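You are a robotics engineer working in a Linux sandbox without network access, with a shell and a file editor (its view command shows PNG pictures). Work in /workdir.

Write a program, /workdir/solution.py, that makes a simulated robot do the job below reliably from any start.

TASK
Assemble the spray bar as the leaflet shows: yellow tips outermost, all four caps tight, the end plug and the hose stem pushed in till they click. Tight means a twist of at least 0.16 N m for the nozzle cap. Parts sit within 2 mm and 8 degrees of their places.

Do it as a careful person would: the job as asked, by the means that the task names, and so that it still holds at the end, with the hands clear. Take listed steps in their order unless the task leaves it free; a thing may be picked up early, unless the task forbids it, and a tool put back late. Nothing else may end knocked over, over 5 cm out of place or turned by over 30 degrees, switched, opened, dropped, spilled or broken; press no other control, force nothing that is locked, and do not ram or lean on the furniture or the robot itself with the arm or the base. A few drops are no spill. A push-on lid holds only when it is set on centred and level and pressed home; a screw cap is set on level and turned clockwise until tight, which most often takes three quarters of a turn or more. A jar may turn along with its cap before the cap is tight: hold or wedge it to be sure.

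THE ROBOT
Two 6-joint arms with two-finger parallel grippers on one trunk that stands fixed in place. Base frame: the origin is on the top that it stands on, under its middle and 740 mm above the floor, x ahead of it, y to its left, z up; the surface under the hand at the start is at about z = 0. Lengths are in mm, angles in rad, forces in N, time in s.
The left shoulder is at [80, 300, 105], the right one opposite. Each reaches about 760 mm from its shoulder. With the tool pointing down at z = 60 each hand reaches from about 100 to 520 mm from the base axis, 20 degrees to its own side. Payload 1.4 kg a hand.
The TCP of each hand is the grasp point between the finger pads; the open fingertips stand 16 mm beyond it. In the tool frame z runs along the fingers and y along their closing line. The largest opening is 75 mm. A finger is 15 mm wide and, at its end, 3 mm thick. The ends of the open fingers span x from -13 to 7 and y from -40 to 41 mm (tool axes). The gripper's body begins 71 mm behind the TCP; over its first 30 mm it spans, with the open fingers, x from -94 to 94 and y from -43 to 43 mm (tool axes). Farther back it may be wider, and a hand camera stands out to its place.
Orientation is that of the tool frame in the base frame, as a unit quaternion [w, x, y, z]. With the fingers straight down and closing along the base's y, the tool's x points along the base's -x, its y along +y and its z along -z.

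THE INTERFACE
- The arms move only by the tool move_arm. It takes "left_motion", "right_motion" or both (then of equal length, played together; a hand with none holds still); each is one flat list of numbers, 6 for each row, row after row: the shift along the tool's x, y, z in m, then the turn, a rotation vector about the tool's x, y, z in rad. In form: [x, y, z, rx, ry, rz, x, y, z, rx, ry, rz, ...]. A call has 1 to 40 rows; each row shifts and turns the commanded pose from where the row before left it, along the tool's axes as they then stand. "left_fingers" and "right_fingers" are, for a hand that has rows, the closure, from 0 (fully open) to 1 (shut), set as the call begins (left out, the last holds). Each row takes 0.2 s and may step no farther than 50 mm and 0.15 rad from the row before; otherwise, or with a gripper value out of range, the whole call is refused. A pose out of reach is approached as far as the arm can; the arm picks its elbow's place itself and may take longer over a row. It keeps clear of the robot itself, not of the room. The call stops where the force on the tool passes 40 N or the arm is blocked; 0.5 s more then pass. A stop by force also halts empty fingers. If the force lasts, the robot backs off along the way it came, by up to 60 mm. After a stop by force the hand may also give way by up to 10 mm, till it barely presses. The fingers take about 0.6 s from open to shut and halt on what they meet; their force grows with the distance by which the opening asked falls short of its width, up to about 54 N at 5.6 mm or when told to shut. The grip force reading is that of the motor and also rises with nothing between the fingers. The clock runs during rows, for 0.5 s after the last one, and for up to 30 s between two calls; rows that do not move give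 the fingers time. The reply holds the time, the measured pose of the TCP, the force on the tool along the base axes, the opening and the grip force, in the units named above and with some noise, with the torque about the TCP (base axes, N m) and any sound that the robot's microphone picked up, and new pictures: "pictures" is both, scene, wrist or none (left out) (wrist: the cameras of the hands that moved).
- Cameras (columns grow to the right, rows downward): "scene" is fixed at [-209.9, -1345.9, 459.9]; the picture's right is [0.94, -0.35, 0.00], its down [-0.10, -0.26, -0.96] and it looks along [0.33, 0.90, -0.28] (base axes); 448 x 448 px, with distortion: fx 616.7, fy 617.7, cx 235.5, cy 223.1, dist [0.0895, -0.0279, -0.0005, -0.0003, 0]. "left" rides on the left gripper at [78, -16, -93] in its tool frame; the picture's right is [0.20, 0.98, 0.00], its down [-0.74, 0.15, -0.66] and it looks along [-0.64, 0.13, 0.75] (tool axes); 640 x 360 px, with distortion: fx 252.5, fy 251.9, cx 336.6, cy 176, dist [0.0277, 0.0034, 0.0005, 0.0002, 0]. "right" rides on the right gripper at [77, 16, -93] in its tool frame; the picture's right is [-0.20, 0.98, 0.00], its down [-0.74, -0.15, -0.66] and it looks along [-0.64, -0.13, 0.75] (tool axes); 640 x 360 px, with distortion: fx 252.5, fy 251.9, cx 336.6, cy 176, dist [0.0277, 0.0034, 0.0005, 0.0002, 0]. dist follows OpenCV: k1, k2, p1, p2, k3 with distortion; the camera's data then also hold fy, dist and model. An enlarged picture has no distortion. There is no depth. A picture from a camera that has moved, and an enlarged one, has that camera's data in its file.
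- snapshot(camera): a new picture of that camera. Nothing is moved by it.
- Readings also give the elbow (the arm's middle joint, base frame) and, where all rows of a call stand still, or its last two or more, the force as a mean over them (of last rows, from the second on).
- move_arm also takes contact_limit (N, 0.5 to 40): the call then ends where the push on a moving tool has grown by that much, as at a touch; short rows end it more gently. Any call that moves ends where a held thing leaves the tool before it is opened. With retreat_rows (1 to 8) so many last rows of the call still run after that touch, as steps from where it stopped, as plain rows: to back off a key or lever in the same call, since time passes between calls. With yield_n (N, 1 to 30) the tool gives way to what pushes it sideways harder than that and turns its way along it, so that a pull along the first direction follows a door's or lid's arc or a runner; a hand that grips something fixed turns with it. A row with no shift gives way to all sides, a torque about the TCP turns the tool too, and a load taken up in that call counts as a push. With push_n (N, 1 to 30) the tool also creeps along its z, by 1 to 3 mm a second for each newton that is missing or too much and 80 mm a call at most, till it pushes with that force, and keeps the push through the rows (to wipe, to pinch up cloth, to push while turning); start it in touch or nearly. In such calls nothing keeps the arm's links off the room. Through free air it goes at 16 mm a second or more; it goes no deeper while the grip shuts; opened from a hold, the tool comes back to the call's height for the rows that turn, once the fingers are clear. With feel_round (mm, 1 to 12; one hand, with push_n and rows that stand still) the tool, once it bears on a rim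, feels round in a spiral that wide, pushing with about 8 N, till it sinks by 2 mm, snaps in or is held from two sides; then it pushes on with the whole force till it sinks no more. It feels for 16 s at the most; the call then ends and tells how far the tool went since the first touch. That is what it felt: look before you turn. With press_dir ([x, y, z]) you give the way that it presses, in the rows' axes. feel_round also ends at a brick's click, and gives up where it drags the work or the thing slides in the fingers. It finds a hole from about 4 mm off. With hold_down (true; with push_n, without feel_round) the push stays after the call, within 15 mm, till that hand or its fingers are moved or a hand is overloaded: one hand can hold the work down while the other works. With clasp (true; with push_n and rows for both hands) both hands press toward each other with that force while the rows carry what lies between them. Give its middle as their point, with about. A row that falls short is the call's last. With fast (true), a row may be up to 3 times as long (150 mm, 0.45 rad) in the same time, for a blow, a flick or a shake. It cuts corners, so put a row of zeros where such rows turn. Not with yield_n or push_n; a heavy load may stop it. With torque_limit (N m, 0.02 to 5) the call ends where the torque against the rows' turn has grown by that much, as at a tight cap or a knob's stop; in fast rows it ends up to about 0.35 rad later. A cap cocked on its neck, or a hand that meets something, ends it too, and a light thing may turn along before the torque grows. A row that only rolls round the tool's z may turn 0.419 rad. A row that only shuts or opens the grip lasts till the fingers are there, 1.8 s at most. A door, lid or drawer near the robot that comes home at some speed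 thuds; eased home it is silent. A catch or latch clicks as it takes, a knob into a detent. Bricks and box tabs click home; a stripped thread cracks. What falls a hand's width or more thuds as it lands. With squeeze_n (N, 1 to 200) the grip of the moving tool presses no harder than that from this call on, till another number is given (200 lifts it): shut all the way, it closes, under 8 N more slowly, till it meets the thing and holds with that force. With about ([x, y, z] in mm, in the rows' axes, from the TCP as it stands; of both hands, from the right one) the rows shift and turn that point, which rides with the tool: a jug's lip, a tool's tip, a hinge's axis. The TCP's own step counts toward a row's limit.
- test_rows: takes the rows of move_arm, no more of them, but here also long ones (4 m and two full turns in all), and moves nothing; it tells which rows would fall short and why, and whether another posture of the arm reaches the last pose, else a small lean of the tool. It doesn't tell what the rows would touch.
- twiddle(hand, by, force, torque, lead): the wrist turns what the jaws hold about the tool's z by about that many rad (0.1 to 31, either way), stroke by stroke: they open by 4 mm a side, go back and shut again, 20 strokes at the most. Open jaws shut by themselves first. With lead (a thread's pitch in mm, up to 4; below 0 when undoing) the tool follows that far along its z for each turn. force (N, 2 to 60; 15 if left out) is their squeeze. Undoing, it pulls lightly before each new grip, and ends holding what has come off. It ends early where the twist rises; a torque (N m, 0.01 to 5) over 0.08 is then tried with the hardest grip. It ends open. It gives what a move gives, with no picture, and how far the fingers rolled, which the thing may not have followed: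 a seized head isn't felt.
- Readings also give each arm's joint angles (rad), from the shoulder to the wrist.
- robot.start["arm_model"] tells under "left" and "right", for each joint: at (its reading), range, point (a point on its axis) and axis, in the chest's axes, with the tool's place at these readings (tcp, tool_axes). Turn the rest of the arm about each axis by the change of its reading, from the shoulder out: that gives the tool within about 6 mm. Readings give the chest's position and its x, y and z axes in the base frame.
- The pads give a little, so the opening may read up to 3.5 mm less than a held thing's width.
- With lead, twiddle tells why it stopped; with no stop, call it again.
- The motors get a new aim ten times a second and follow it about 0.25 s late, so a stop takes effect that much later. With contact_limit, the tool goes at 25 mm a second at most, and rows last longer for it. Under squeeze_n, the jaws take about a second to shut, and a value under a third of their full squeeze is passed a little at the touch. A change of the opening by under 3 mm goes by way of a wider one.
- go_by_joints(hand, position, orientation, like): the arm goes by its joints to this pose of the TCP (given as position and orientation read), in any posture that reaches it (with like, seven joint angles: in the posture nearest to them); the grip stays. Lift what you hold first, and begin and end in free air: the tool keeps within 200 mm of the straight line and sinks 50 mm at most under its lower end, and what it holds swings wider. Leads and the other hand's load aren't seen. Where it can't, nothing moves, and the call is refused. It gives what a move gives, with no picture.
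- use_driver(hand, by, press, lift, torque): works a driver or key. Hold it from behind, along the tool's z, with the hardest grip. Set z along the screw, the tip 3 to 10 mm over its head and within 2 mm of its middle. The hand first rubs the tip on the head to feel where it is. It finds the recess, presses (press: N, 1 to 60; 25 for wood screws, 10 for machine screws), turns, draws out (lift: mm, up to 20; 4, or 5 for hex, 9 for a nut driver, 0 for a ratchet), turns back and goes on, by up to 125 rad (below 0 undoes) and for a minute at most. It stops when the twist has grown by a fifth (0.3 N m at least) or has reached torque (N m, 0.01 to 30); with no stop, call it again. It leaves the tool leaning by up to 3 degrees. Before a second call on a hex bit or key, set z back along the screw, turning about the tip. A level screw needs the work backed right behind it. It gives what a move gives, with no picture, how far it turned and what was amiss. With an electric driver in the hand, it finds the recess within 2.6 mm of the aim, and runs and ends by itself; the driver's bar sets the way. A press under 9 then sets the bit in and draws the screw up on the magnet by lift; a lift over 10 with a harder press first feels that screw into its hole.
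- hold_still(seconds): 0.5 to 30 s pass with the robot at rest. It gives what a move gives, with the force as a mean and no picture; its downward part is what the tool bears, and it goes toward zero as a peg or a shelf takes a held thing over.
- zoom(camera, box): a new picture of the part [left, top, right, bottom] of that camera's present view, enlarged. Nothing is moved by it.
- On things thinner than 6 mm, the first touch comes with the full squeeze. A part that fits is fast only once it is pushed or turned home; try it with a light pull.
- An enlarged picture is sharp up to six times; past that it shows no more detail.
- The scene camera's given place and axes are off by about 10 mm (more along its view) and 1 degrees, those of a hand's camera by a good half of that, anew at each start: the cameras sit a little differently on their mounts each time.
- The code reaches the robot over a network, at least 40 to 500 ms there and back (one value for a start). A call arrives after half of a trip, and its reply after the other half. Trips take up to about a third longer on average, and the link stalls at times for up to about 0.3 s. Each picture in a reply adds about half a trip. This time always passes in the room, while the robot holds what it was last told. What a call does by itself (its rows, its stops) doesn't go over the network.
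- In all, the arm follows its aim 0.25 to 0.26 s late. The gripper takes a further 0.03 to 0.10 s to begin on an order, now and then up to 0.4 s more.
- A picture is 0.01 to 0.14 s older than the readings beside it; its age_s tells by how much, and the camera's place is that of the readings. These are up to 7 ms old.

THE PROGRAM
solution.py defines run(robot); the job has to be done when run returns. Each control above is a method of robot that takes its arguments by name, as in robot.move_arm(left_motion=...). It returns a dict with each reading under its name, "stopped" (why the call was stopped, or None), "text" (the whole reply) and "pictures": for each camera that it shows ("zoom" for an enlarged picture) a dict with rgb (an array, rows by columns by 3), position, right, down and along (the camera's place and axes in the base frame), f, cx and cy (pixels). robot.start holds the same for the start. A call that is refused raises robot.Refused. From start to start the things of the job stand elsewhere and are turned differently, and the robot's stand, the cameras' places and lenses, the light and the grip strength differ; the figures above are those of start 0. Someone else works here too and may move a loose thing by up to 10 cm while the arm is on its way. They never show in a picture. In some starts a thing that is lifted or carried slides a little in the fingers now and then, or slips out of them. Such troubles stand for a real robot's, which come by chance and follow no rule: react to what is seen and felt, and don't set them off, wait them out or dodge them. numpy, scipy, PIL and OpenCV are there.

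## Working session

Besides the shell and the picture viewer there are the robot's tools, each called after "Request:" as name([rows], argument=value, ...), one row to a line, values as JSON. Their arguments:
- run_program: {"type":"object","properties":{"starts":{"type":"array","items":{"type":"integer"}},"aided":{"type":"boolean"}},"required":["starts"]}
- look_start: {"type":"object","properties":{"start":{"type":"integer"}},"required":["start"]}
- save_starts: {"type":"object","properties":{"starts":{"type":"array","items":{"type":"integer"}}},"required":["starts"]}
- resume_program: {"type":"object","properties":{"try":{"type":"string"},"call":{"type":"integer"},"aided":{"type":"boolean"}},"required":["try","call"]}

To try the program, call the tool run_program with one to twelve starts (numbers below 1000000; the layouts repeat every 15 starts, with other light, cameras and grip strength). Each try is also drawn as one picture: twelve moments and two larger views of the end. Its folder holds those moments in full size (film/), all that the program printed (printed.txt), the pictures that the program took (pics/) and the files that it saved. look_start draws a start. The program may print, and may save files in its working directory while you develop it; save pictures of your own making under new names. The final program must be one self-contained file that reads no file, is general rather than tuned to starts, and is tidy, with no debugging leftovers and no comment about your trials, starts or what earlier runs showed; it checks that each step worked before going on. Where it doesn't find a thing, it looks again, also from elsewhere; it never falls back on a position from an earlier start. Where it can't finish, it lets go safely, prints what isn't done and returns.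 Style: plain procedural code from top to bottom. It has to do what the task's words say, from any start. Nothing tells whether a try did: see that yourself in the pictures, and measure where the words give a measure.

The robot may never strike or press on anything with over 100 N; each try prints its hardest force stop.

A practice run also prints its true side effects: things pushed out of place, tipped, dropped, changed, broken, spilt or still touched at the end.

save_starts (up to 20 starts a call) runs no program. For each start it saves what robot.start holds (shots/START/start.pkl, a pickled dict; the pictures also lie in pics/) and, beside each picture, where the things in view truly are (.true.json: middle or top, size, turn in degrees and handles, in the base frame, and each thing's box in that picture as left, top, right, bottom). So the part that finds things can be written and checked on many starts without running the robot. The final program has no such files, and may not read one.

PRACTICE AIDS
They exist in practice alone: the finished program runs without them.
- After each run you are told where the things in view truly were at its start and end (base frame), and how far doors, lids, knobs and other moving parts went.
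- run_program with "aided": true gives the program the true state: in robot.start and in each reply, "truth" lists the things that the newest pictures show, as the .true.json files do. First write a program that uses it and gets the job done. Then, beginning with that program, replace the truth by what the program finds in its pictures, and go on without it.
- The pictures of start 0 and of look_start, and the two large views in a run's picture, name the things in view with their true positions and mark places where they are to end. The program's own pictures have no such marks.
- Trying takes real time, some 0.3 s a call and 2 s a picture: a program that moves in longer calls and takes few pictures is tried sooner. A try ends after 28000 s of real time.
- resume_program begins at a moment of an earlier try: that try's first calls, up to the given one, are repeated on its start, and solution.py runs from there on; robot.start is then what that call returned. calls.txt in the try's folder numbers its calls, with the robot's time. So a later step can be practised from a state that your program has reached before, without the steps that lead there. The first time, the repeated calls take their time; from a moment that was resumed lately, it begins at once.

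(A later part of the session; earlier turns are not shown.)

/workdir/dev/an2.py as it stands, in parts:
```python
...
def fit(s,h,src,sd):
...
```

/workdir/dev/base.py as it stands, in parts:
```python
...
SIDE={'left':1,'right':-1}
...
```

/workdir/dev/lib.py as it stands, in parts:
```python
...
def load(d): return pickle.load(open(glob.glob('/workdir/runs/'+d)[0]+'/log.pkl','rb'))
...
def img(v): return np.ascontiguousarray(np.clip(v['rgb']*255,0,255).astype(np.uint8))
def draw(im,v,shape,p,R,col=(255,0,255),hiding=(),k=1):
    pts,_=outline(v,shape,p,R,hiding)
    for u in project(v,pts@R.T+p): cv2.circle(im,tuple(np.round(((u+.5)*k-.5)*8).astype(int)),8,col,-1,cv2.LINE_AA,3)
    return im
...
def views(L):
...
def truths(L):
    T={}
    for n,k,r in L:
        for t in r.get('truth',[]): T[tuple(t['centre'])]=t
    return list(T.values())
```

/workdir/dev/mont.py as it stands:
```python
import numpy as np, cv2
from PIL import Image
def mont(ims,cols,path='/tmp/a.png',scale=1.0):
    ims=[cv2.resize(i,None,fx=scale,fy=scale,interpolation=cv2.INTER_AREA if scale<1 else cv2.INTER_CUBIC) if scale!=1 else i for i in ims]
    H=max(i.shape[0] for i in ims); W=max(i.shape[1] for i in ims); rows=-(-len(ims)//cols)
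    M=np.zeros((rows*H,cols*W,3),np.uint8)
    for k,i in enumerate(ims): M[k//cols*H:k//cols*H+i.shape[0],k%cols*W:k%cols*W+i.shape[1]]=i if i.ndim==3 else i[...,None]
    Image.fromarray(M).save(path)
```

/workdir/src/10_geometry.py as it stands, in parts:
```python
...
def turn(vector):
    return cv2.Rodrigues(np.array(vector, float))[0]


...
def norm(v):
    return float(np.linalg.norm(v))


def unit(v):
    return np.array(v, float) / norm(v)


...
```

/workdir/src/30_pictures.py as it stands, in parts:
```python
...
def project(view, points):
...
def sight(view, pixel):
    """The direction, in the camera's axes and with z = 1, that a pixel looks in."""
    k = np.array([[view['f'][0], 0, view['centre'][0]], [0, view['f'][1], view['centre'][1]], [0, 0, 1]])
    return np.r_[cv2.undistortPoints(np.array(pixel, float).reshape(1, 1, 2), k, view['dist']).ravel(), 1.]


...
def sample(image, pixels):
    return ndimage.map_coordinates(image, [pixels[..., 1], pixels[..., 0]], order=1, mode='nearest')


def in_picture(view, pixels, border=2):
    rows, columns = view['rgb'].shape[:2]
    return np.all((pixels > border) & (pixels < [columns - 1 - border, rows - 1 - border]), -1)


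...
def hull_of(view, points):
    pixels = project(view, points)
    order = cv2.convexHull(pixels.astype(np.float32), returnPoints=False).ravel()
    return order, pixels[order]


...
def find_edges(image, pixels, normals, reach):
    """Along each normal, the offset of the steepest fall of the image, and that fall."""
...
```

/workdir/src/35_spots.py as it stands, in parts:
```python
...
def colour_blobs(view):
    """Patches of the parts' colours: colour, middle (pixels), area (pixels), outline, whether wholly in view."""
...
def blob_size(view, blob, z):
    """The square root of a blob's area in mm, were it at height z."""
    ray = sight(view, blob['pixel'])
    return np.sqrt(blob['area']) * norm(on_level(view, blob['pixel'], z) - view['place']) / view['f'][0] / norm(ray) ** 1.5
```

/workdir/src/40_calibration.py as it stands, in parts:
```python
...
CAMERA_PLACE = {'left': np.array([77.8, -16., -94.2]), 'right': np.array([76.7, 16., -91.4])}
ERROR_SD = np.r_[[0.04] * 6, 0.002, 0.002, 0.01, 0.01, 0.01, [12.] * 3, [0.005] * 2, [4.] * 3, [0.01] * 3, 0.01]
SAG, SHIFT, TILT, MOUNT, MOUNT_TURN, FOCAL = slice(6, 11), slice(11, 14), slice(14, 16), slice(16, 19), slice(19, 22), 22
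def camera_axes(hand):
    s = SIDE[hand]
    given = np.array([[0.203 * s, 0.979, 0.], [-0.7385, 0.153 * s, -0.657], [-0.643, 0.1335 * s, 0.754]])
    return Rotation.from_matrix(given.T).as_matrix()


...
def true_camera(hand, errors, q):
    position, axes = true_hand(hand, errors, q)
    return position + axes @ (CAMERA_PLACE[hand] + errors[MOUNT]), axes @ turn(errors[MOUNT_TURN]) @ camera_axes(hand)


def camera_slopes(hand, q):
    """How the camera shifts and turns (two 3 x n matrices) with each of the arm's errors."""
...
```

View /tmp/m.png

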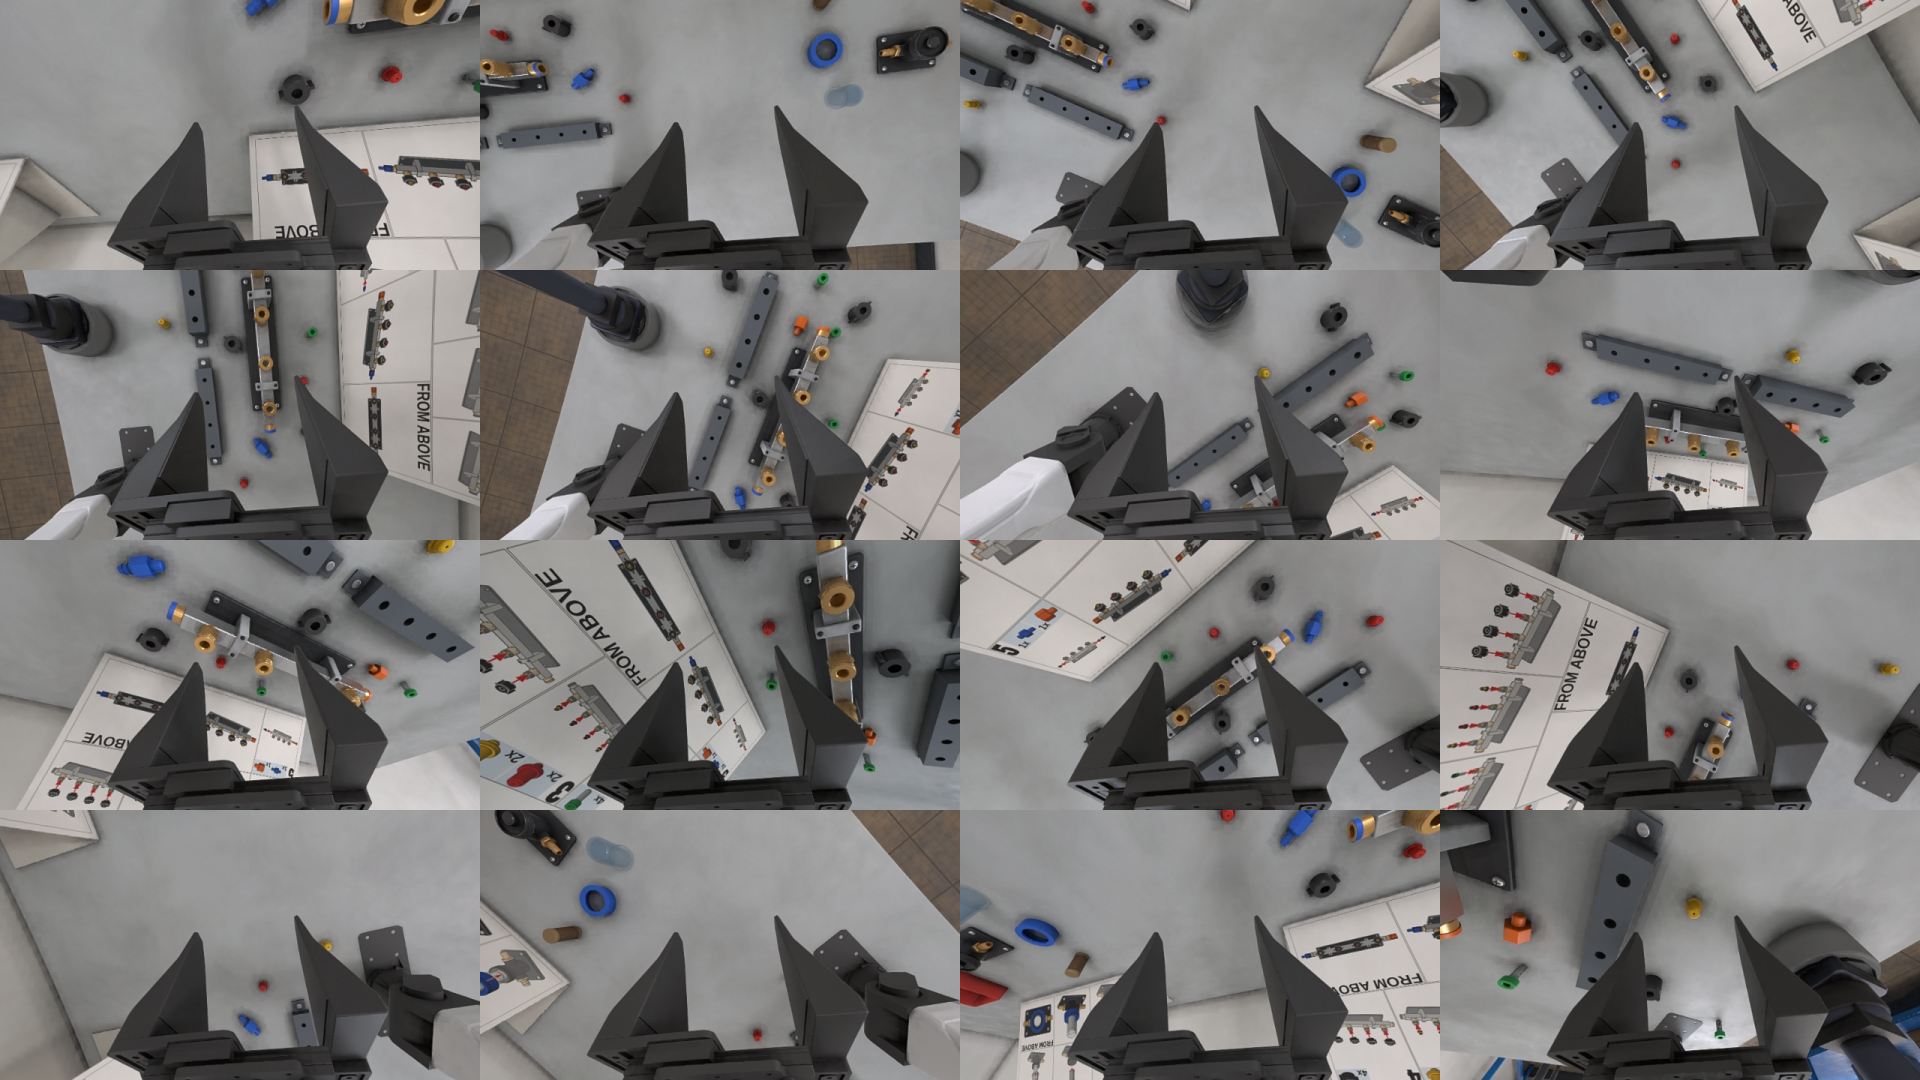

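```bash
cd /workdir && python - <<'E'
import re
s=open('src/40_calibration.py').read()
s=s.replace("ERROR_SD = np.r_[[0.04] * 6, 0.002, 0.002, 0.01, 0.01, 0.01, [12.] * 3, [0.005] * 2, [4.] * 3, [0.01] * 3, 0.01]",
"ERROR_SD = np.r_[[0.009] * 3, [0.04] * 3, 0.0007, 0.0007, [0.005] * 3, 10., 4., 3., [0.006] * 2, [5.] * 3, [0.008] * 3, 0.006]")
open('src/40_calibration.py','w').write(s)
E
cat > src/45_map.py <<'E'


# ---------------------------------------------------------------- the map
# Coloured patches seen from many sides give both the arms' errors and the places of things.

SPOT = {'green': (25., 10., 24.), 'red': (12., 10., 24.), 'yellow': (12., 10., 24.), 'orange': (11., 17., 34.),
        'blue': (11., 17., 38.), 'brass': (66., 17., 34.)}


def spots_of(view):
    """The blobs of a view that have the size of a part or a socket, each with the way the camera looks at it."""
    spots = []
    for blob in colour_blobs(view):
        height, least, most = SPOT[blob['colour']]
        ray = unit(sight(view, blob['pixel']))
        if blob['whole'] and (view['axes'] @ ray)[2] < -0.4 and least < blob_size(view, blob, height) < most:
            spots.append(dict(colour=blob['colour'], ray=ray, view=view, blob=blob))
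    return spots


def settle_views(errors, views):
    for view in views:
        view['place'], view['axes'] = true_camera(view['hand'], errors[view['hand']], view['q'])


def error_columns(hand):
    return slice(0, len(ERROR_SD)) if hand == 'left' else slice(len(ERROR_SD), 2 * len(ERROR_SD))


def riding_slope(view, point):
    """How a point that rides with the camera moves with the errors of both arms."""
    shift, spin = view['slopes']
    slope = np.zeros((3, 2 * len(ERROR_SD)))
    slope[:, error_columns(view['hand'])] = shift + np.cross(spin.T, point - view['place']).T
    return slope


def spot_place(spot):
    view = spot['view']
    ray = view['axes'] @ spot['ray']
    return view['place'] + ray * (SPOT[spot['colour']][0] - view['place'][2]) / ray[2]


def rough_errors(views, spots):
    """The errors that draw like-coloured spots of different views together."""
    errors = np.zeros(2 * len(ERROR_SD))
    weight = np.tile(1 / ERROR_SD ** 2, 2)
    pairs = np.array([[a['colour'] == b['colour'] and a['view'] is not b['view'] for a in spots] for b in spots])
    for tolerance in (25, 25, 18, 14, 10, 8, 6, 5, 4, 4):
        settle_views({hand: errors[error_columns(hand)] for hand in SIDE}, views)
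        places = np.array([spot_place(spot) for spot in spots])
        rays = places - [spot['view']['place'] for spot in spots]
        slopes = np.array([(np.eye(3) - np.outer(ray, UP) / ray[2])[:2] @ riding_slope(spot['view'], place)
                           for spot, place, ray in zip(spots, places, rays)])
        pull = pairs * np.exp(-0.5 * (np.linalg.norm(places[:, None] - places, axis=2) / tolerance) ** 2)
        total = np.sqrt(pull.sum(1) + 1)
        pull = pull / np.outer(total, total) / (0.3 * tolerance) ** 2
        net = np.diag(pull.sum(1)) - pull
        errors -= np.linalg.solve(sum(slopes[:, k].T @ net @ slopes[:, k] for k in (0, 1)) + np.diag(weight),
                                  sum(slopes[:, k].T @ net @ places[:, k] for k in (0, 1)) + weight * errors)
    return {hand: errors[error_columns(hand)] for hand in SIDE}


def gather(spots, reach=9.):
    """Groups of like-coloured spots that fall on one place, the best attested first."""
    places = np.array([spot_place(spot) for spot in spots])
    near = (np.linalg.norm(places[:, None] - places, axis=2) < reach) & [[a['colour'] == b['colour'] for a in spots] for b in spots]
    groups = []
    while near.any():
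        members = near[near.sum(1).argmax()].copy()
        groups.append([spot for spot, member in zip(spots, members) if member])
        near[members], near[:, members] = False, False
    return groups
E
cat > /tmp/a.py <<'E'
exec(open('/workdir/dev/lib.py').read())
D={}
for s in range(15):
    L=load(f'00[78]_start{s}'); V=[v for v in views(L) if not v['zoom'] and v['qcam'] is not None and v['i']<=19]
    for v in V: v['q']=v['qcam']; v['slopes']=camera_slopes(v['hand'],v['q'])
    t=time.time(); S=[x for v in V for x in spots_of(v)]; t1=time.time()
    e=rough_errors(V,S); settle_views(e,V); G=gather(S); t2=time.time()
    T=truths(L); lf=[t for t in T if t['name']=='spray bar leaflet'][0]
    X=np.array([t['centre'] for t in T]); out=[]; er=[]
    for g in G:
        if len(g)<2: continue
        p=np.median([spot_place(x) for x in g],0); d=np.linalg.norm(X[:,:2]-p[:2],axis=1)
        if g[0]['colour']!='brass' and d.min()<14: er.append((len(g),*(p-X[d.argmin()])[:2]))
        else: out.append('%s%d(%d,%d)'%(g[0]['colour'][:2],len(g),*p[:2]))
    er=np.array(er)
    print(s,len(V),len(S),'%.1f %.1f'%(t1-t,t2-t1),'parts',len(er),'minviews',er[:,0].min(),'mean',er[:,1:].mean(0),'sd',er[:,1:].std(0),'leaflet',lf['centre'][:2],lf['yaw'],' '.join(out))
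E
python /tmp/a.py
```

```text
0 30 143 0.5 0.7 parts 10 minviews 4.0 mean [9.34 2.74] sd [1.76 1.6 ] leaflet [603.0, -139.0] -86.0 br12(349,-90) br10(349,-168) br9(351,-325) br9(351,-246)
1 30 109 0.5 0.6 parts 9 minviews 2.0 mean [-0.07  2.76] sd [0.21 1.89] leaflet [582.0, -248.0] -88.0 br14(339,-140) br10(340,-296) br7(340,-374) br7(340,-217)
2 30 145 0.6 0.6 parts 10 minviews 5.0 mean [0.34 1.09] sd [0.41 1.17] leaflet [566.0, -284.0] -86.0 br13(339,-120) br9(340,-277) br9(339,-198) br9(339,-42)
3 30 135 0.5 0.7 parts 10 minviews 2.0 mean [-9.02 -1.59] sd [1.44 1.36] leaflet [589.0, -100.0] -90.0 br9(331,-101) br8(331,-178) br8(330,54) br5(333,-22)
4 30 132 0.6 0.7 parts 10 minviews 6.0 mean [-1.1   1.36] sd [1.42 1.73] leaflet [595.0, -92.0] -87.0 br10(338,-98) br10(338,-19) br9(338,59) br8(339,-176)
5 30 134 0.6 0.7 parts 10 minviews 4.0 mean [4.44 1.25] sd [1.79 2.21] leaflet [606.0, -246.0] -88.0 br12(343,-119) br9(344,-197) br9(342,-41) br8(344,-275)
6 30 144 0.5 0.8 parts 10 minviews 7.0 mean [-0.9   3.88] sd [1.5  2.47] leaflet [595.0, 68.0] -91.0 br10(339,-74) br10(338,161) br9(338,82) br8(338,4)
7 30 143 0.5 0.6 parts 10 minviews 6.0 mean [-7.5   0.71] sd [0.87 1.48] leaflet [610.0, -17.0] -92.0 br9(332,-177) br9(332,-99) br8(331,-20) br7(331,57)
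8 30 138 0.5 0.8 parts 8 minviews 6.0 mean [-1.55 -0.12] sd [1.18 1.43] leaflet [581.0, -223.0] -96.0 br12(338,-172) br10(338,-93) br8(338,-249) br8(338,-327) gr4(179,-210) gr4(170,-196) or2(646,-86)
9 30 152 0.6 0.8 parts 9 minviews 8.0 mean [ 0.15 -1.73] sd [1.12 1.3 ] leaflet [595.0, 48.0] -87.0 br12(338,-102) br11(338,-180) br8(339,-23) br8(340,55)
10 30 156 0.5 0.6 parts 10 minviews 7.0 mean [ 4.35 -0.83] sd [0.97 2.  ] leaflet [611.0, 84.0] -90.0 br11(343,-79) br10(344,155) br9(343,0) br8(344,77)
11 30 136 0.5 0.7 parts 10 minviews 2.0 mean [-7.96  1.77] sd [1.   1.84] leaflet [580.0, 347.0] -80.0 br9(332,380) br9(332,301) br7(332,223) br6(333,457) br2(526,-578) bl2(569,-369) br2(527,-671)
12 30 161 0.5 0.7 parts 10 minviews 5.0 mean [ 9.22 -4.45] sd [1.23 1.14] leaflet [603.0, 121.0] -88.0 br12(348,95) br9(349,172) br8(349,251) br7(348,17)
13 30 153 0.5 0.8 parts 10 minviews 3.0 mean [2.7  1.24] sd [2.1  1.36] leaflet [579.0, -75.0] -94.0 br13(342,-119) br9(341,-42) br8(344,-276) br7(343,-197)
14 30 126 0.4 0.7 parts 10 minviews 5.0 mean [-5.7   0.55] sd [0.74 1.35] leaflet [604.0, -208.0] -90.0 br11(333,-92) br8(334,-327) br7(333,-249) br7(334,-170) or2(662,-68)
```

```bash
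cd /workdir && cat >> dev/lib.py <<'E'
def survey_views(s):
    L=load(f'00[78]_start{s}'); V=[v for v in views(L) if not v['zoom'] and v['qcam'] is not None and v['i']<=19]
    for v in V: v['q']=v['qcam']; v['slopes']=camera_slopes(v['hand'],v['q'])
    return L,V
def mosaic(V,z,xs,ys):
    G=np.stack(np.meshgrid(xs,ys,indexing='ij')+[np.full((len(xs),len(ys)),z)],-1) if False else np.dstack([*np.meshgrid(xs,ys,indexing='ij'),np.full((len(xs),len(ys)),float(z))])
    S=[]
    for h in SIDE:
        W=[v for v in V if v['hand']==h]; fm=cv2.dilate((np.percentile([v['rgb'].mean(2) for v in W],80,axis=0)<0.42).astype(np.uint8),np.ones((9,9)))
        for v in W:
            u=project(v,G).astype(np.float32); im=cv2.remap(v['rgb'],u[...,0],u[...,1],cv2.INTER_LINEAR)
            d=G-v['place']; ok=in_picture(v,u)&(cv2.remap(fm,u[...,0],u[...,1],cv2.INTER_NEAREST)==0)&((d@v['axes'][:,2])>30)&(-d[...,2]/np.linalg.norm(d,axis=2)>0.6)
            im[~ok]=np.nan; S.append(im)
    import warnings; warnings.simplefilter('ignore')
    return np.nan_to_num(np.nanmedian(S,0))
E
cat > /tmp/a.py <<'E'
exec(open('/workdir/dev/lib.py').read())
ims=[]
for s in range(15):
    L,V=survey_views(s)
    S=[x for v in V for x in spots_of(v)]
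    e=rough_errors(V,S); settle_views(e,V); G=gather(S)
    B=np.array([np.median([spot_place(x) for x in g],0) for g in G if g[0]['colour']=='brass' and len(g)>3]); c=B.mean(0)
    m=mosaic(V,20,c[0]+np.arange(200,-240,-1.6),c[1]+np.arange(320,-320,-1.6))
    im=np.clip(m*255,0,255).astype(np.uint8); cv2.putText(im,str(s),(5,25),0,0.8,(255,0,255),2); ims.append(im)
    if s in (1,9): 
        for t in truths(L): print(s,t['name'],t['centre'],t['tilt'])
        print([(g[0]['colour'],len(g),np.median([spot_place(x) for x in g],0).round()[:2].tolist()) for g in G])
mont(ims,4,'/tmp/m.png',1)
E
python /tmp/a.py
```

```text
1 tip filter [73.0, 42.0, 15.0] 0
1 spray tip [197.0, -638.0, 11.0] 0
1 tip filter [148.0, -98.0, 15.0] 0
1 spray tip [119.0, -432.0, 11.0] 0
1 tip filter [167.0, -220.0, 15.0] 0
1 spray tip [435.0, -458.0, 11.0] 0
1 tip filter [137.0, 26.0, 15.0] 0
1 spray tip [148.0, -379.0, 11.0] 0
1 nozzle cap [264.0, -109.0, 11.0] 0
1 nozzle cap [420.0, -145.0, 11.0] 0
1 nozzle cap [433.0, -379.0, 11.0] 0
1 nozzle cap [396.0, -509.0, 11.0] 0
1 end plug [334.0, -21.0, 10.0] 90
1 hose stem [309.0, -577.0, 10.0] 90
1 spray bar leaflet [582.0, -248.0, 133.0] 0
1 blue ring nut [320.0, -940.0, 9.0] 0
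1 clogged screen [410.0, -940.0, 25.0] 0
1 spray tip [215.0, -728.0, 8.0] 104
1 clear strainer dome [230.0, -960.0, 29.0] 0
[('brass', 14, [340.0, -140.0]), ('orange', 12, [334.0, -14.0]), ('green', 11, [137.0, 29.0]), ('brass', 10, [340.0, -297.0]), ('green', 10, [148.0, -95.0]), ('green', 10, [167.0, -217.0]), ('green', 9, [73.0, 45.0]), ('red', 7, [435.0, -457.0]), ('brass', 7, [340.0, -375.0]), ('brass', 7, [340.0, -218.0]), ('red', 3, [119.0, -430.0]), ('blue', 3, [309.0, -575.0]), ('yellow', 2, [197.0, -638.0]), ('orange', 1, [636.0, -258.0]), ('orange', 1, [626.0, -126.0]), ('blue', 1, [121.0, 406.0]), ('orange', 1, [631.0, -116.0])]
9 tip filter [296.0, 340.0, 15.0] 0
9 spray tip [311.0, -222.0, 11.0] 0
9 tip filter [278.0, 49.0, 15.0] 0
9 spray tip [291.0, 114.0, 11.0] 0
9 tip filter [117.0, -112.0, 15.0] 0
9 spray tip [129.0, -377.0, 11.0] 0
9 tip filter [417.0, 165.0, 15.0] 0
9 spray tip [379.0, -335.0, 11.0] 0
9 nozzle cap [216.0, 242.0, 11.0] 0
9 nozzle cap [395.0, 112.0, 11.0] 0
9 nozzle cap [158.0, -452.0, 11.0] 0
9 nozzle cap [115.0, -39.0, 11.0] 0
9 end plug [303.0, 192.0, 10.0] 90
9 hose stem [360.0, -251.0, 10.0] 90
9 spray bar leaflet [595.0, 48.0, 133.0] 0
9 clear strainer dome [230.0, -760.0, 29.0] 0
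9 blue ring nut [320.0, -740.0, 9.0] 0
9 clogged screen [410.0, -740.0, 25.0] 0
[('yellow', 14, [310.0, -225.0]), ('green', 14, [278.0, 47.0]), ('red', 13, [292.0, 113.0]), ('orange', 12, [304.0, 193.0]), ('brass', 12, [339.0, -102.0]), ('yellow', 11, [378.0, -338.0]), ('blue', 11, [359.0, -254.0]), ('brass', 11, [339.0, -180.0]), ('green', 9, [419.0, 163.0]), ('green', 9, [116.0, -114.0]), ('brass', 8, [340.0, -24.0]), ('brass', 8, [340.0, 55.0]), ('green', 8, [298.0, 339.0]), ('brass', 1, [288.0, -825.0]), ('brass', 1, [302.0, -812.0]), ('blue', 1, [334.0, -755.0]), ('orange', 1, [728.0, 105.0]), ('brass', 1, [340.0, -135.0]), ('blue', 1, [725.0, 175.0]), ('orange', 1, [776.0, 48.0]), ('orange', 1, [645.0, 303.0]), ('orange', 1, [639.0, 167.0]), ('orange', 1, [675.0, 203.0]), ('brass', 1, [274.0, -814.0]), ('blue', 1, [660.0, -824.0])]
```

View /tmp/m.png

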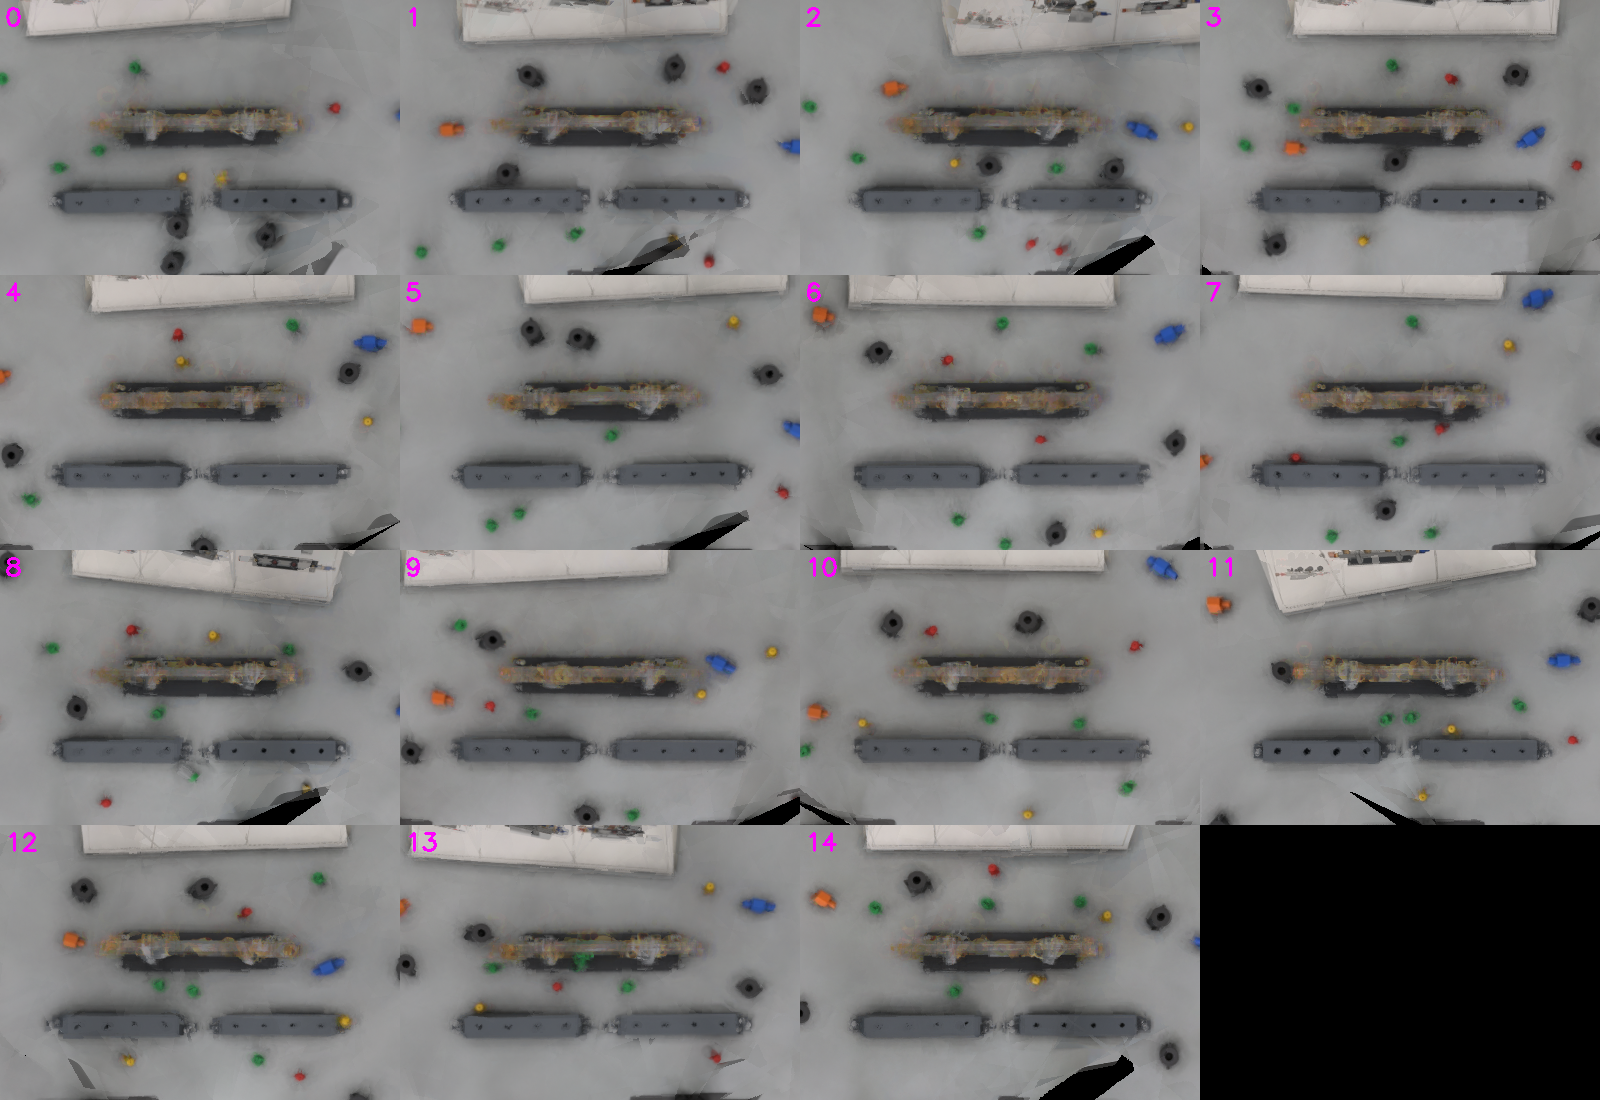

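```bash
cd /workdir && cat > /tmp/a.py <<'E'
exec(open('/workdir/dev/lib.py').read())
ims=[]
for s in range(15):
    L=load(f'00[78]_start{s}')
    for t in truths(L):
        if t['name'] in ('tip filter','spray tip','nozzle cap','end plug','hose stem') and (abs(t['foot_top_z'][0])>0.5 or t['tilt'] not in (0,90)): print(s,t['name'],t['centre'],t['tilt'],t['foot_top_z'])
def crop(v,X,r=45,k=3):
    u=project(v,np.array(X,float)); M=np.array([[k,0,r*k-u[0]*k],[0,k,r*k-u[1]*k]],float)
    return cv2.warpAffine(img(v),M,(2*r*k,2*r*k),flags=cv2.INTER_CUBIC)
for s,X in ((7,(237,107,12)),(12,(225,-97,15)),(13,(318,-130,20)),(11,(340,530,11)),(9,(129,-377,11))):
    L,V=survey_views(s); S=[x for v in V for x in spots_of(v)]; e=rough_errors(V,S); settle_views(e,V)
    T=np.array([t['centre'] for t in truths(L)]); X=T[np.linalg.norm(T-X,axis=1).argmin()]; print(s,X)
    W=sorted([v for v in V if in_picture(v,project(v,X),10) and (s==9 or project(v,X)[1]<200)],key=lambda v:norm(v['place']-X))[:7]
    ims+=[crop(v,X,40,3) for v in W]+[np.zeros((240,240,3),np.uint8)]*(7-len(W))
mont(ims,7,'/tmp/m.png',1)
E
python /tmp/a.py
```

```text
0 spray tip [258.0, -244.0, 8.0] 104 [-5.0, 21.0]
1 spray tip [215.0, -728.0, 8.0] 104 [-5.0, 22.0]
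5 tip filter [79.0, 70.0, 7.0] 81 [-3.0, 18.0]
8 tip filter [184.0, -193.0, 7.0] 81 [-6.0, 20.0]
8 spray tip [149.0, -383.0, 8.0] 104 [-6.0, 22.0]
12 spray tip [229.0, -93.0, 15.0] 0 [4.0, 25.0]
13 tip filter [318.0, -131.0, 21.0] 0 [6.0, 36.0]
7 [248. 107.  11.]
12 [229. -93.  15.]
13 [ 318. -131.   21.]
11 [347. 529.  11.]
9 [ 129. -377.   11.]
```

View /tmp/m.png

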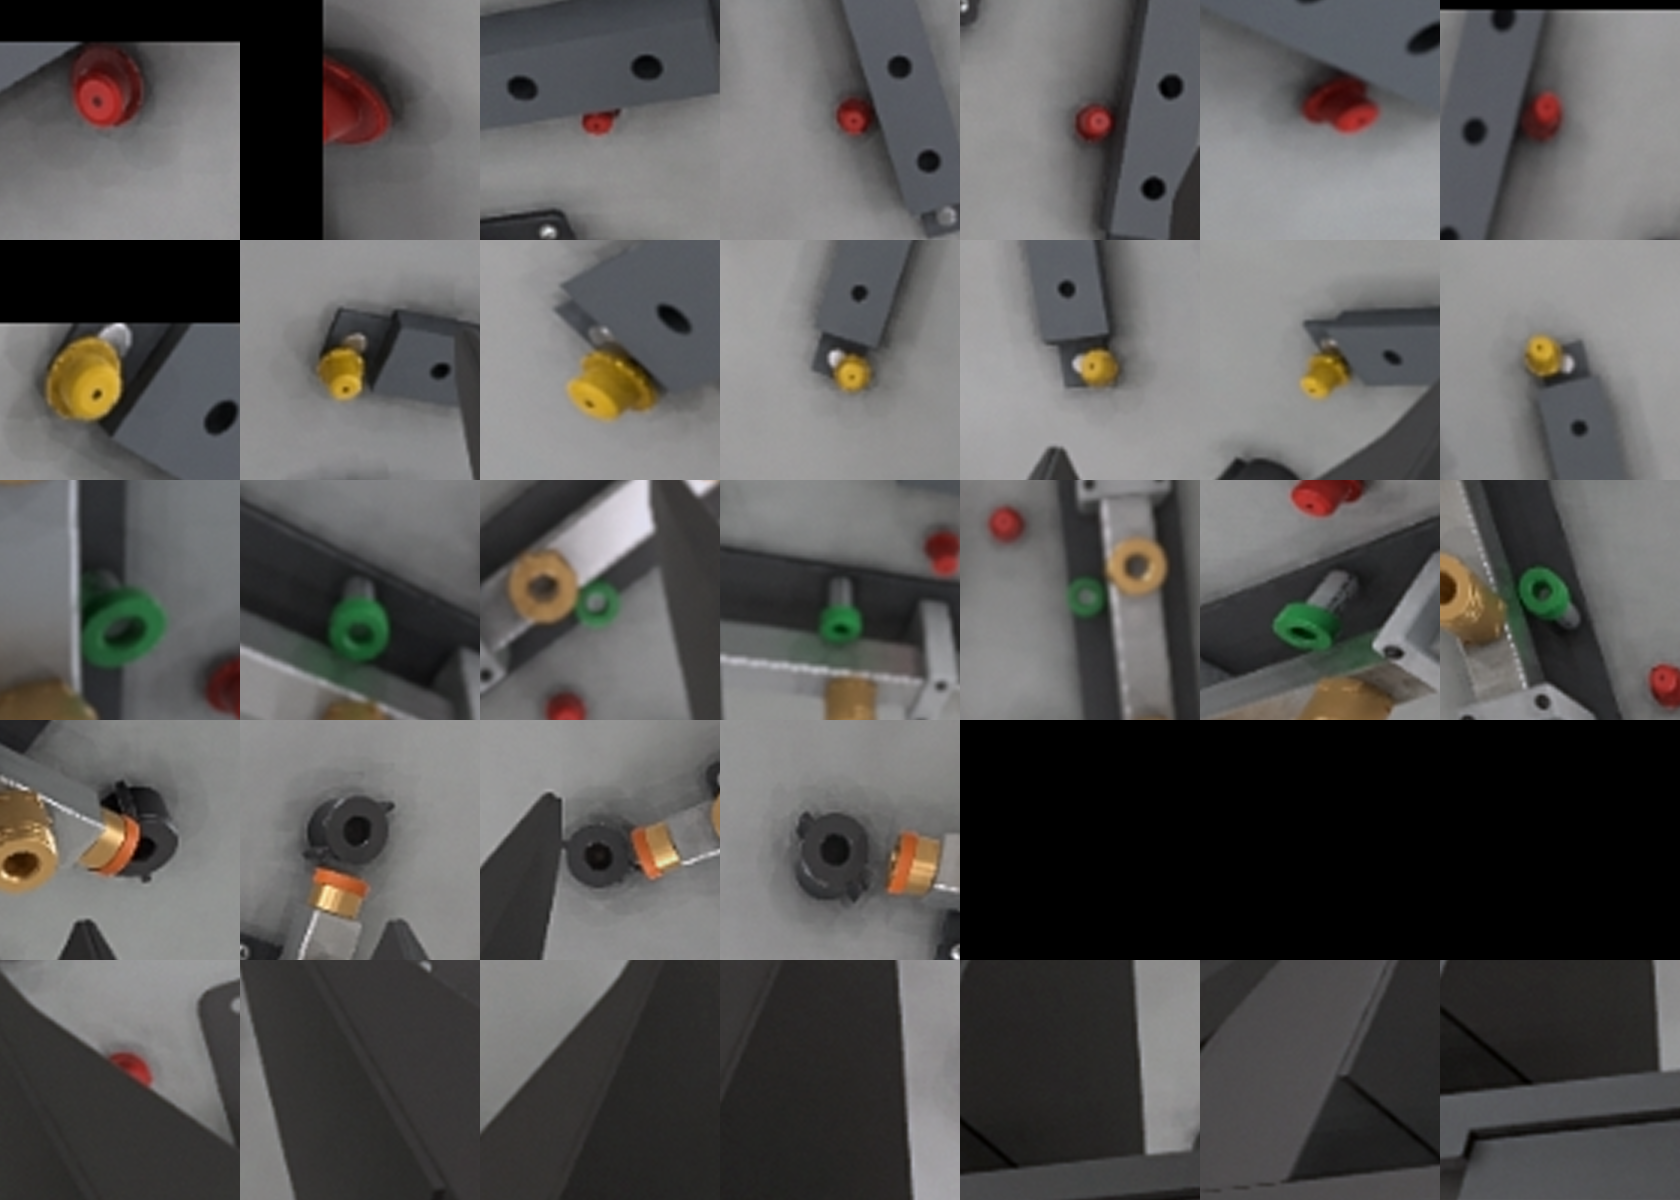

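```bash
cd /workdir && cat > /tmp/a.py <<'E'
exec(open('/workdir/dev/lib.py').read())
exec(open('/workdir/dev/an2.py').read().split("if __name__")[0].split('\n',1)[1])
F={}; ims=[]
for s in range(15):
    L,V=survey_views(s)
    for h in SIDE:
        W=[v for v in V if v['hand']==h]; P=np.percentile([v['rgb'] for v in W],75,axis=0).astype(np.float32)
        e,R,sg=fit(s,h,'qcam',ERROR_SD)
        F[s,h]=dict(rgb=P,e=e,sg=sg,f=W[0]['f'],centre=W[0]['centre'],dist=W[0]['dist'],width=np.mean([r[h+'_width'] for n,k,r in L if h+'_width' in r]))
        if s<2: ims.append(np.clip(P[90:,100:560]**0.6*255,0,255).astype(np.uint8))
pickle.dump(F,open('/tmp/fing.pkl','wb'))
print([round(f['width'],1) for f in F.values()])
mont(ims,2,'/tmp/m.png',1.8)
L=load('006_start0'); print([(i,n,k.get('camera'),list(r.get('pictures',{}))) for i,(n,k,r) in enumerate(L) if r.get('pictures')])
E
python /tmp/a.py
```

```text
[np.float64(75.2), np.float64(74.8), np.float64(75.0), np.float64(75.1), np.float64(75.1), np.float64(75.3), np.float64(75.2), np.float64(75.2), np.float64(74.8), np.float64(75.2), np.float64(75.0), np.float64(74.9), np.float64(74.8), np.float64(75.1), np.float64(74.9), np.float64(75.2), np.float64(75.2), np.float64(75.0), np.float64(75.0), np.float64(74.9), np.float64(74.8), np.float64(75.0), np.float64(74.9), np.float64(75.2), np.float64(74.8), np.float64(74.9), np.float64(75.0), np.float64(75.0), np.float64(75.1), np.float64(74.9)]
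[(0, 'start', None, ['scene', 'right', 'left']), (2, 'zoom', 'scene', ['zoom']), (4, 'zoom', 'scene', ['zoom']), (6, 'zoom', 'scene', ['zoom']), (8, 'zoom', 'scene', ['zoom']), (9, 'move_arm', None, ['right']), (10, 'zoom', 'right', ['zoom']), (11, 'move_arm', None, ['right']), (12, 'zoom', 'right', ['zoom']), (13, 'move_arm', None, ['right']), (14, 'zoom', 'right', ['zoom']), (15, 'move_arm', None, ['right']), (16, 'zoom', 'right', ['zoom']), (17, 'move_arm', None, ['right']), (18, 'zoom', 'right', ['zoom']), (20, 'move_arm', None, ['right']), (21, 'zoom', 'right', ['zoom']), (22, 'move_arm', None, ['right']), (23, 'zoom', 'right', ['zoom']), (24, 'move_arm', None, ['right']), (25, 'zoom', 'right', ['zoom']), (26, 'move_arm', None, ['right']), (27, 'zoom', 'right', ['zoom']), (28, 'move_arm', None, ['right']), (29, 'zoom', 'right', ['zoom']), (30, 'move_arm', None, ['right']), (31, 'zoom', 'right', ['zoom']), (32, 'move_arm', None, ['right']), (33, 'zoom', 'right', ['zoom']), (35, 'move_arm', None, ['right']), (36, 'zoom', 'right', ['zoom'])]
```

View /tmp/m.png

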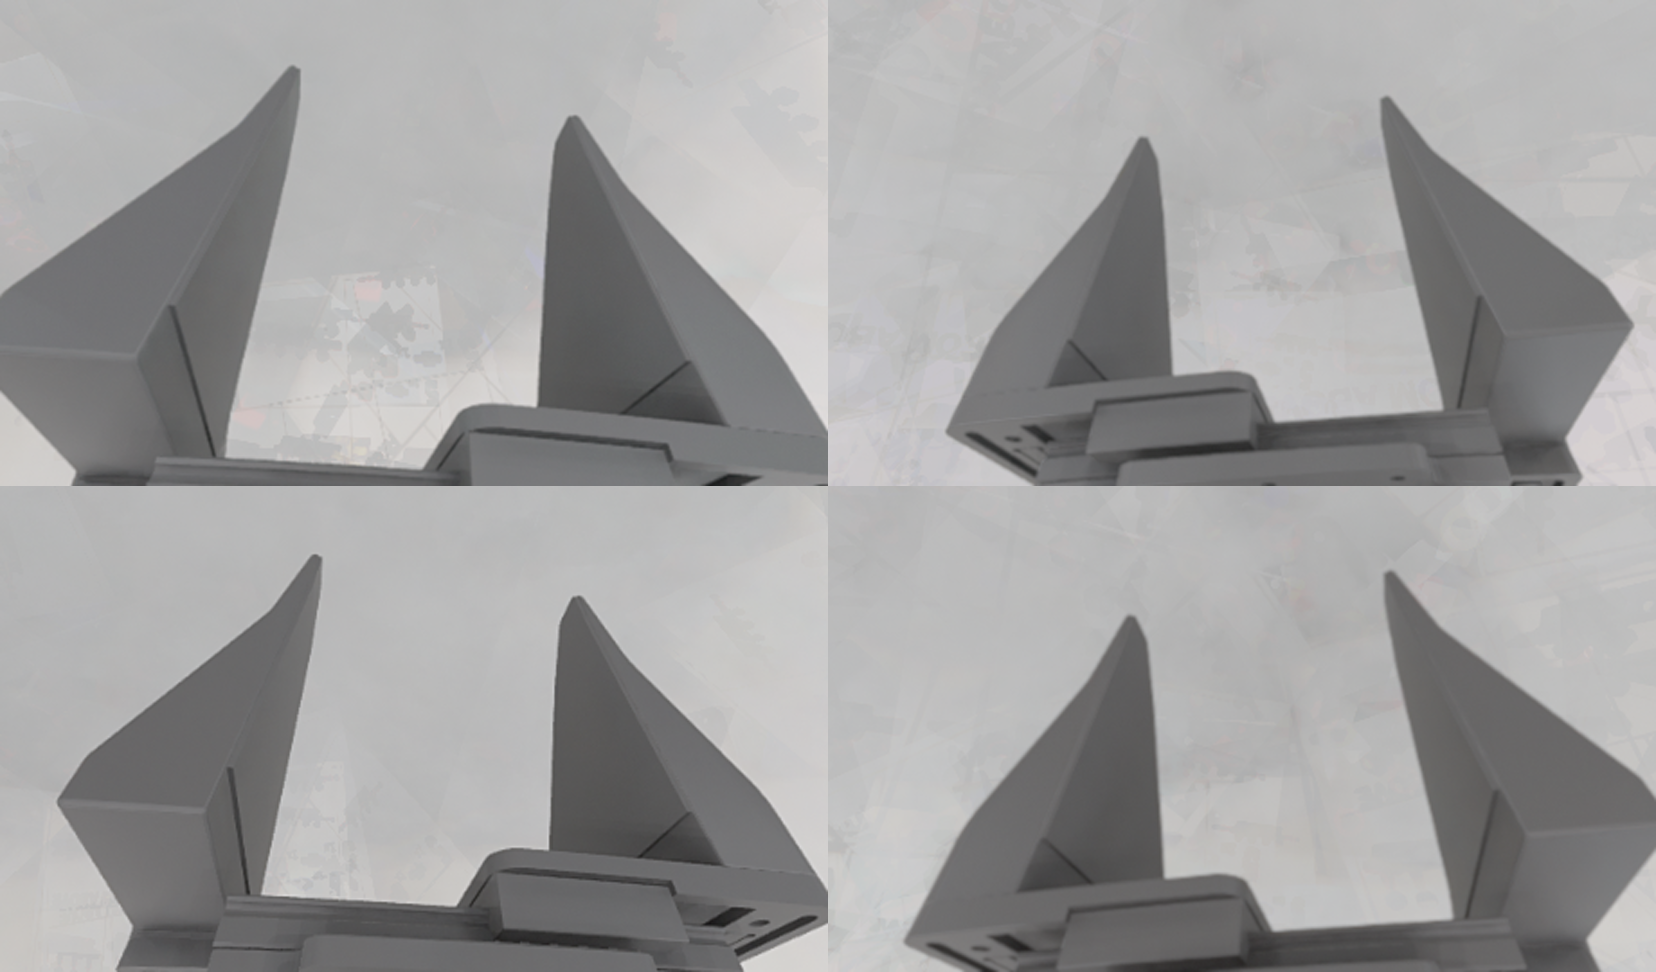

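```bash
cd /workdir && cat > /tmp/a.py <<'E'
exec(open('/workdir/dev/lib.py').read())
from scipy.optimize import least_squares
from scipy.sparse import lil_matrix
F=pickle.load(open('/tmp/fing.pkl','rb')); K=list(F)
def pieces(m,s,w=75.):
    xf0,xb0,t0,z1,xf1,t1,z2,xf2,t2,zb,xb1,xb2=m
    y=lambda t:s*(w/2+t)
    a=[(xf0,y(0),16),(xb0,y(0),16),(xf0,y(t0),16),(xb0,y(t0),16)]
    b=[(xf1,y(0),z1),(xb1,y(0),z1),(xf1,y(t1),z1),(xb1,y(t0),z1)]
    c=[(xf2,y(0),z2),(xb2,y(0),z2),(xf2,y(t2),z2),(xb2,y(t0),z2)]
    return [np.array(a+b),np.array(b+c)]
def cam(k,x):
    f=F[k]; return dict(place=CAMERA_PLACE[k[1]]+x[:3],axes=turn(x[3:])@camera_axes(k[1]),f=f['f'],centre=f['centre'],dist=f['dist'],rgb=f['rgb'],cache=f.setdefault('cache',{}))
def sd(h,P):
    e=np.roll(h,-1,0)-h; n=np.c_[e[:,1],-e[:,0]]/np.linalg.norm(e,axis=1,keepdims=True); return (P@n.T-(h*n).sum(1)).max(1)
E_={}
for k in K:
    g=cv2.GaussianBlur(F[k]['rgb'].mean(2),(0,0),0.5); G=cv2.resize(g,None,fx=4,fy=4,interpolation=cv2.INTER_CUBIC)
    c=max(cv2.findContours((G<0.42).astype(np.uint8),cv2.RETR_EXTERNAL,cv2.CHAIN_APPROX_NONE)[0],key=len)[:,0]; c=(c+.5)/4-.5
    t=np.roll(c,-6,0)-np.roll(c,6,0); n=np.c_[-t[:,1],t[:,0]]/np.linalg.norm(t,axis=1,keepdims=True)
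    if np.mean(sample(g,c+2*n))<np.mean(sample(g,c-2*n)): n=-n
    o,fl=find_edges(-g,c,n,2.); c=c+n*o[:,None]
    top=c[(c[:,1]>60)&(c[:,0]>150)&(c[:,0]<520),1].min()
    E_[k]=c[(c[:,1]<top+115)&(c[:,1]>60)][::8]
m0=np.array([7,-8,3,0,7,5,-42,7,22,0,-22,-60.])
x0=np.r_[m0,np.concatenate([F[k]['e'][16:22] for k in K])]
def res(x):
    out=[]
    for i,k in enumerate(K):
        xx=x[12+6*i:18+6*i]; v=cam(k,xx)
        d=np.min([sd(hull_of(v,p)[1],E_[k]) for s in (-1,1) for p in pieces(x[:12],s)],0)
        out+=[d*0.5,(xx-F[k]['e'][16:22])/F[k]['sg'][16:22]]
    return np.concatenate(out+[(x[:12]-m0)/np.array([3,5,2,10,5,5,20,10,20,1,10,30])])
n=len(res(x0)); S=lil_matrix((n,len(x0))); S[:,:12]=1; r=0
for i,k in enumerate(K): S[r:r+len(E_[k])+6,12+6*i:18+6*i]=1; r+=len(E_[k])+6
o=least_squares(res,x0,jac_sparsity=S,loss='soft_l1',f_scale=0.5,x_scale=np.r_[np.ones(12),np.tile([1,1,1,.005,.005,.005],30)],max_nfev=60,tr_options=dict(atol=1e-10,btol=1e-10))
print(o.x[:12],o.cost,np.median(abs(res(o.x)))*2)
d=(o.x-x0)[12:].reshape(-1,6)*[1,1,1,57,57,57]; print(d[::2].mean(0),d[1::2].mean(0),d.std(0))
X=o.x[12:].reshape(-1,6)*[1,1,1,57,57,57]; print(X[::2].mean(0),X[1::2].mean(0),X.std(0))
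ims=[]
for i in range(4):
    k=K[i]; v=cam(k,o.x[12+6*i:18+6*i]); im=cv2.resize(np.clip(F[k]['rgb']**0.6*255,0,255).astype(np.uint8),None,fx=3,fy=3,interpolation=cv2.INTER_CUBIC)
    for s in (-1,1): draw(im,v,pieces(o.x[:12],s),np.zeros(3),np.eye(3),k=3)
    ims.append(im[300:850,480:1560])
mont(ims,2,'/tmp/m.png',0.8)
E
time python /tmp/a.py
```

```text
[  5.37  -6.25   2.8  -12.88   6.99   6.7  -57.97   7.98  24.49   0.   -28.22 -51.  ] 95.95870597528324 0.13324631601074088
[-0.41 -0.21  3.19  0.01 -0.01 -0.04] [ 0.46  0.15  1.05 -0.03  0.02  0.38] [0.82 0.58 1.44 0.07 0.03 0.36]
[-2.11 -1.06  3.31  0.23 -0.32 -0.02] [ 0.64  1.03 -2.12 -0.22 -0.25  0.34] [5.14 4.23 5.94 0.42 0.33 0.35]
real	0m22.182s
user	0m22.220s
sys	0m0.252s
```

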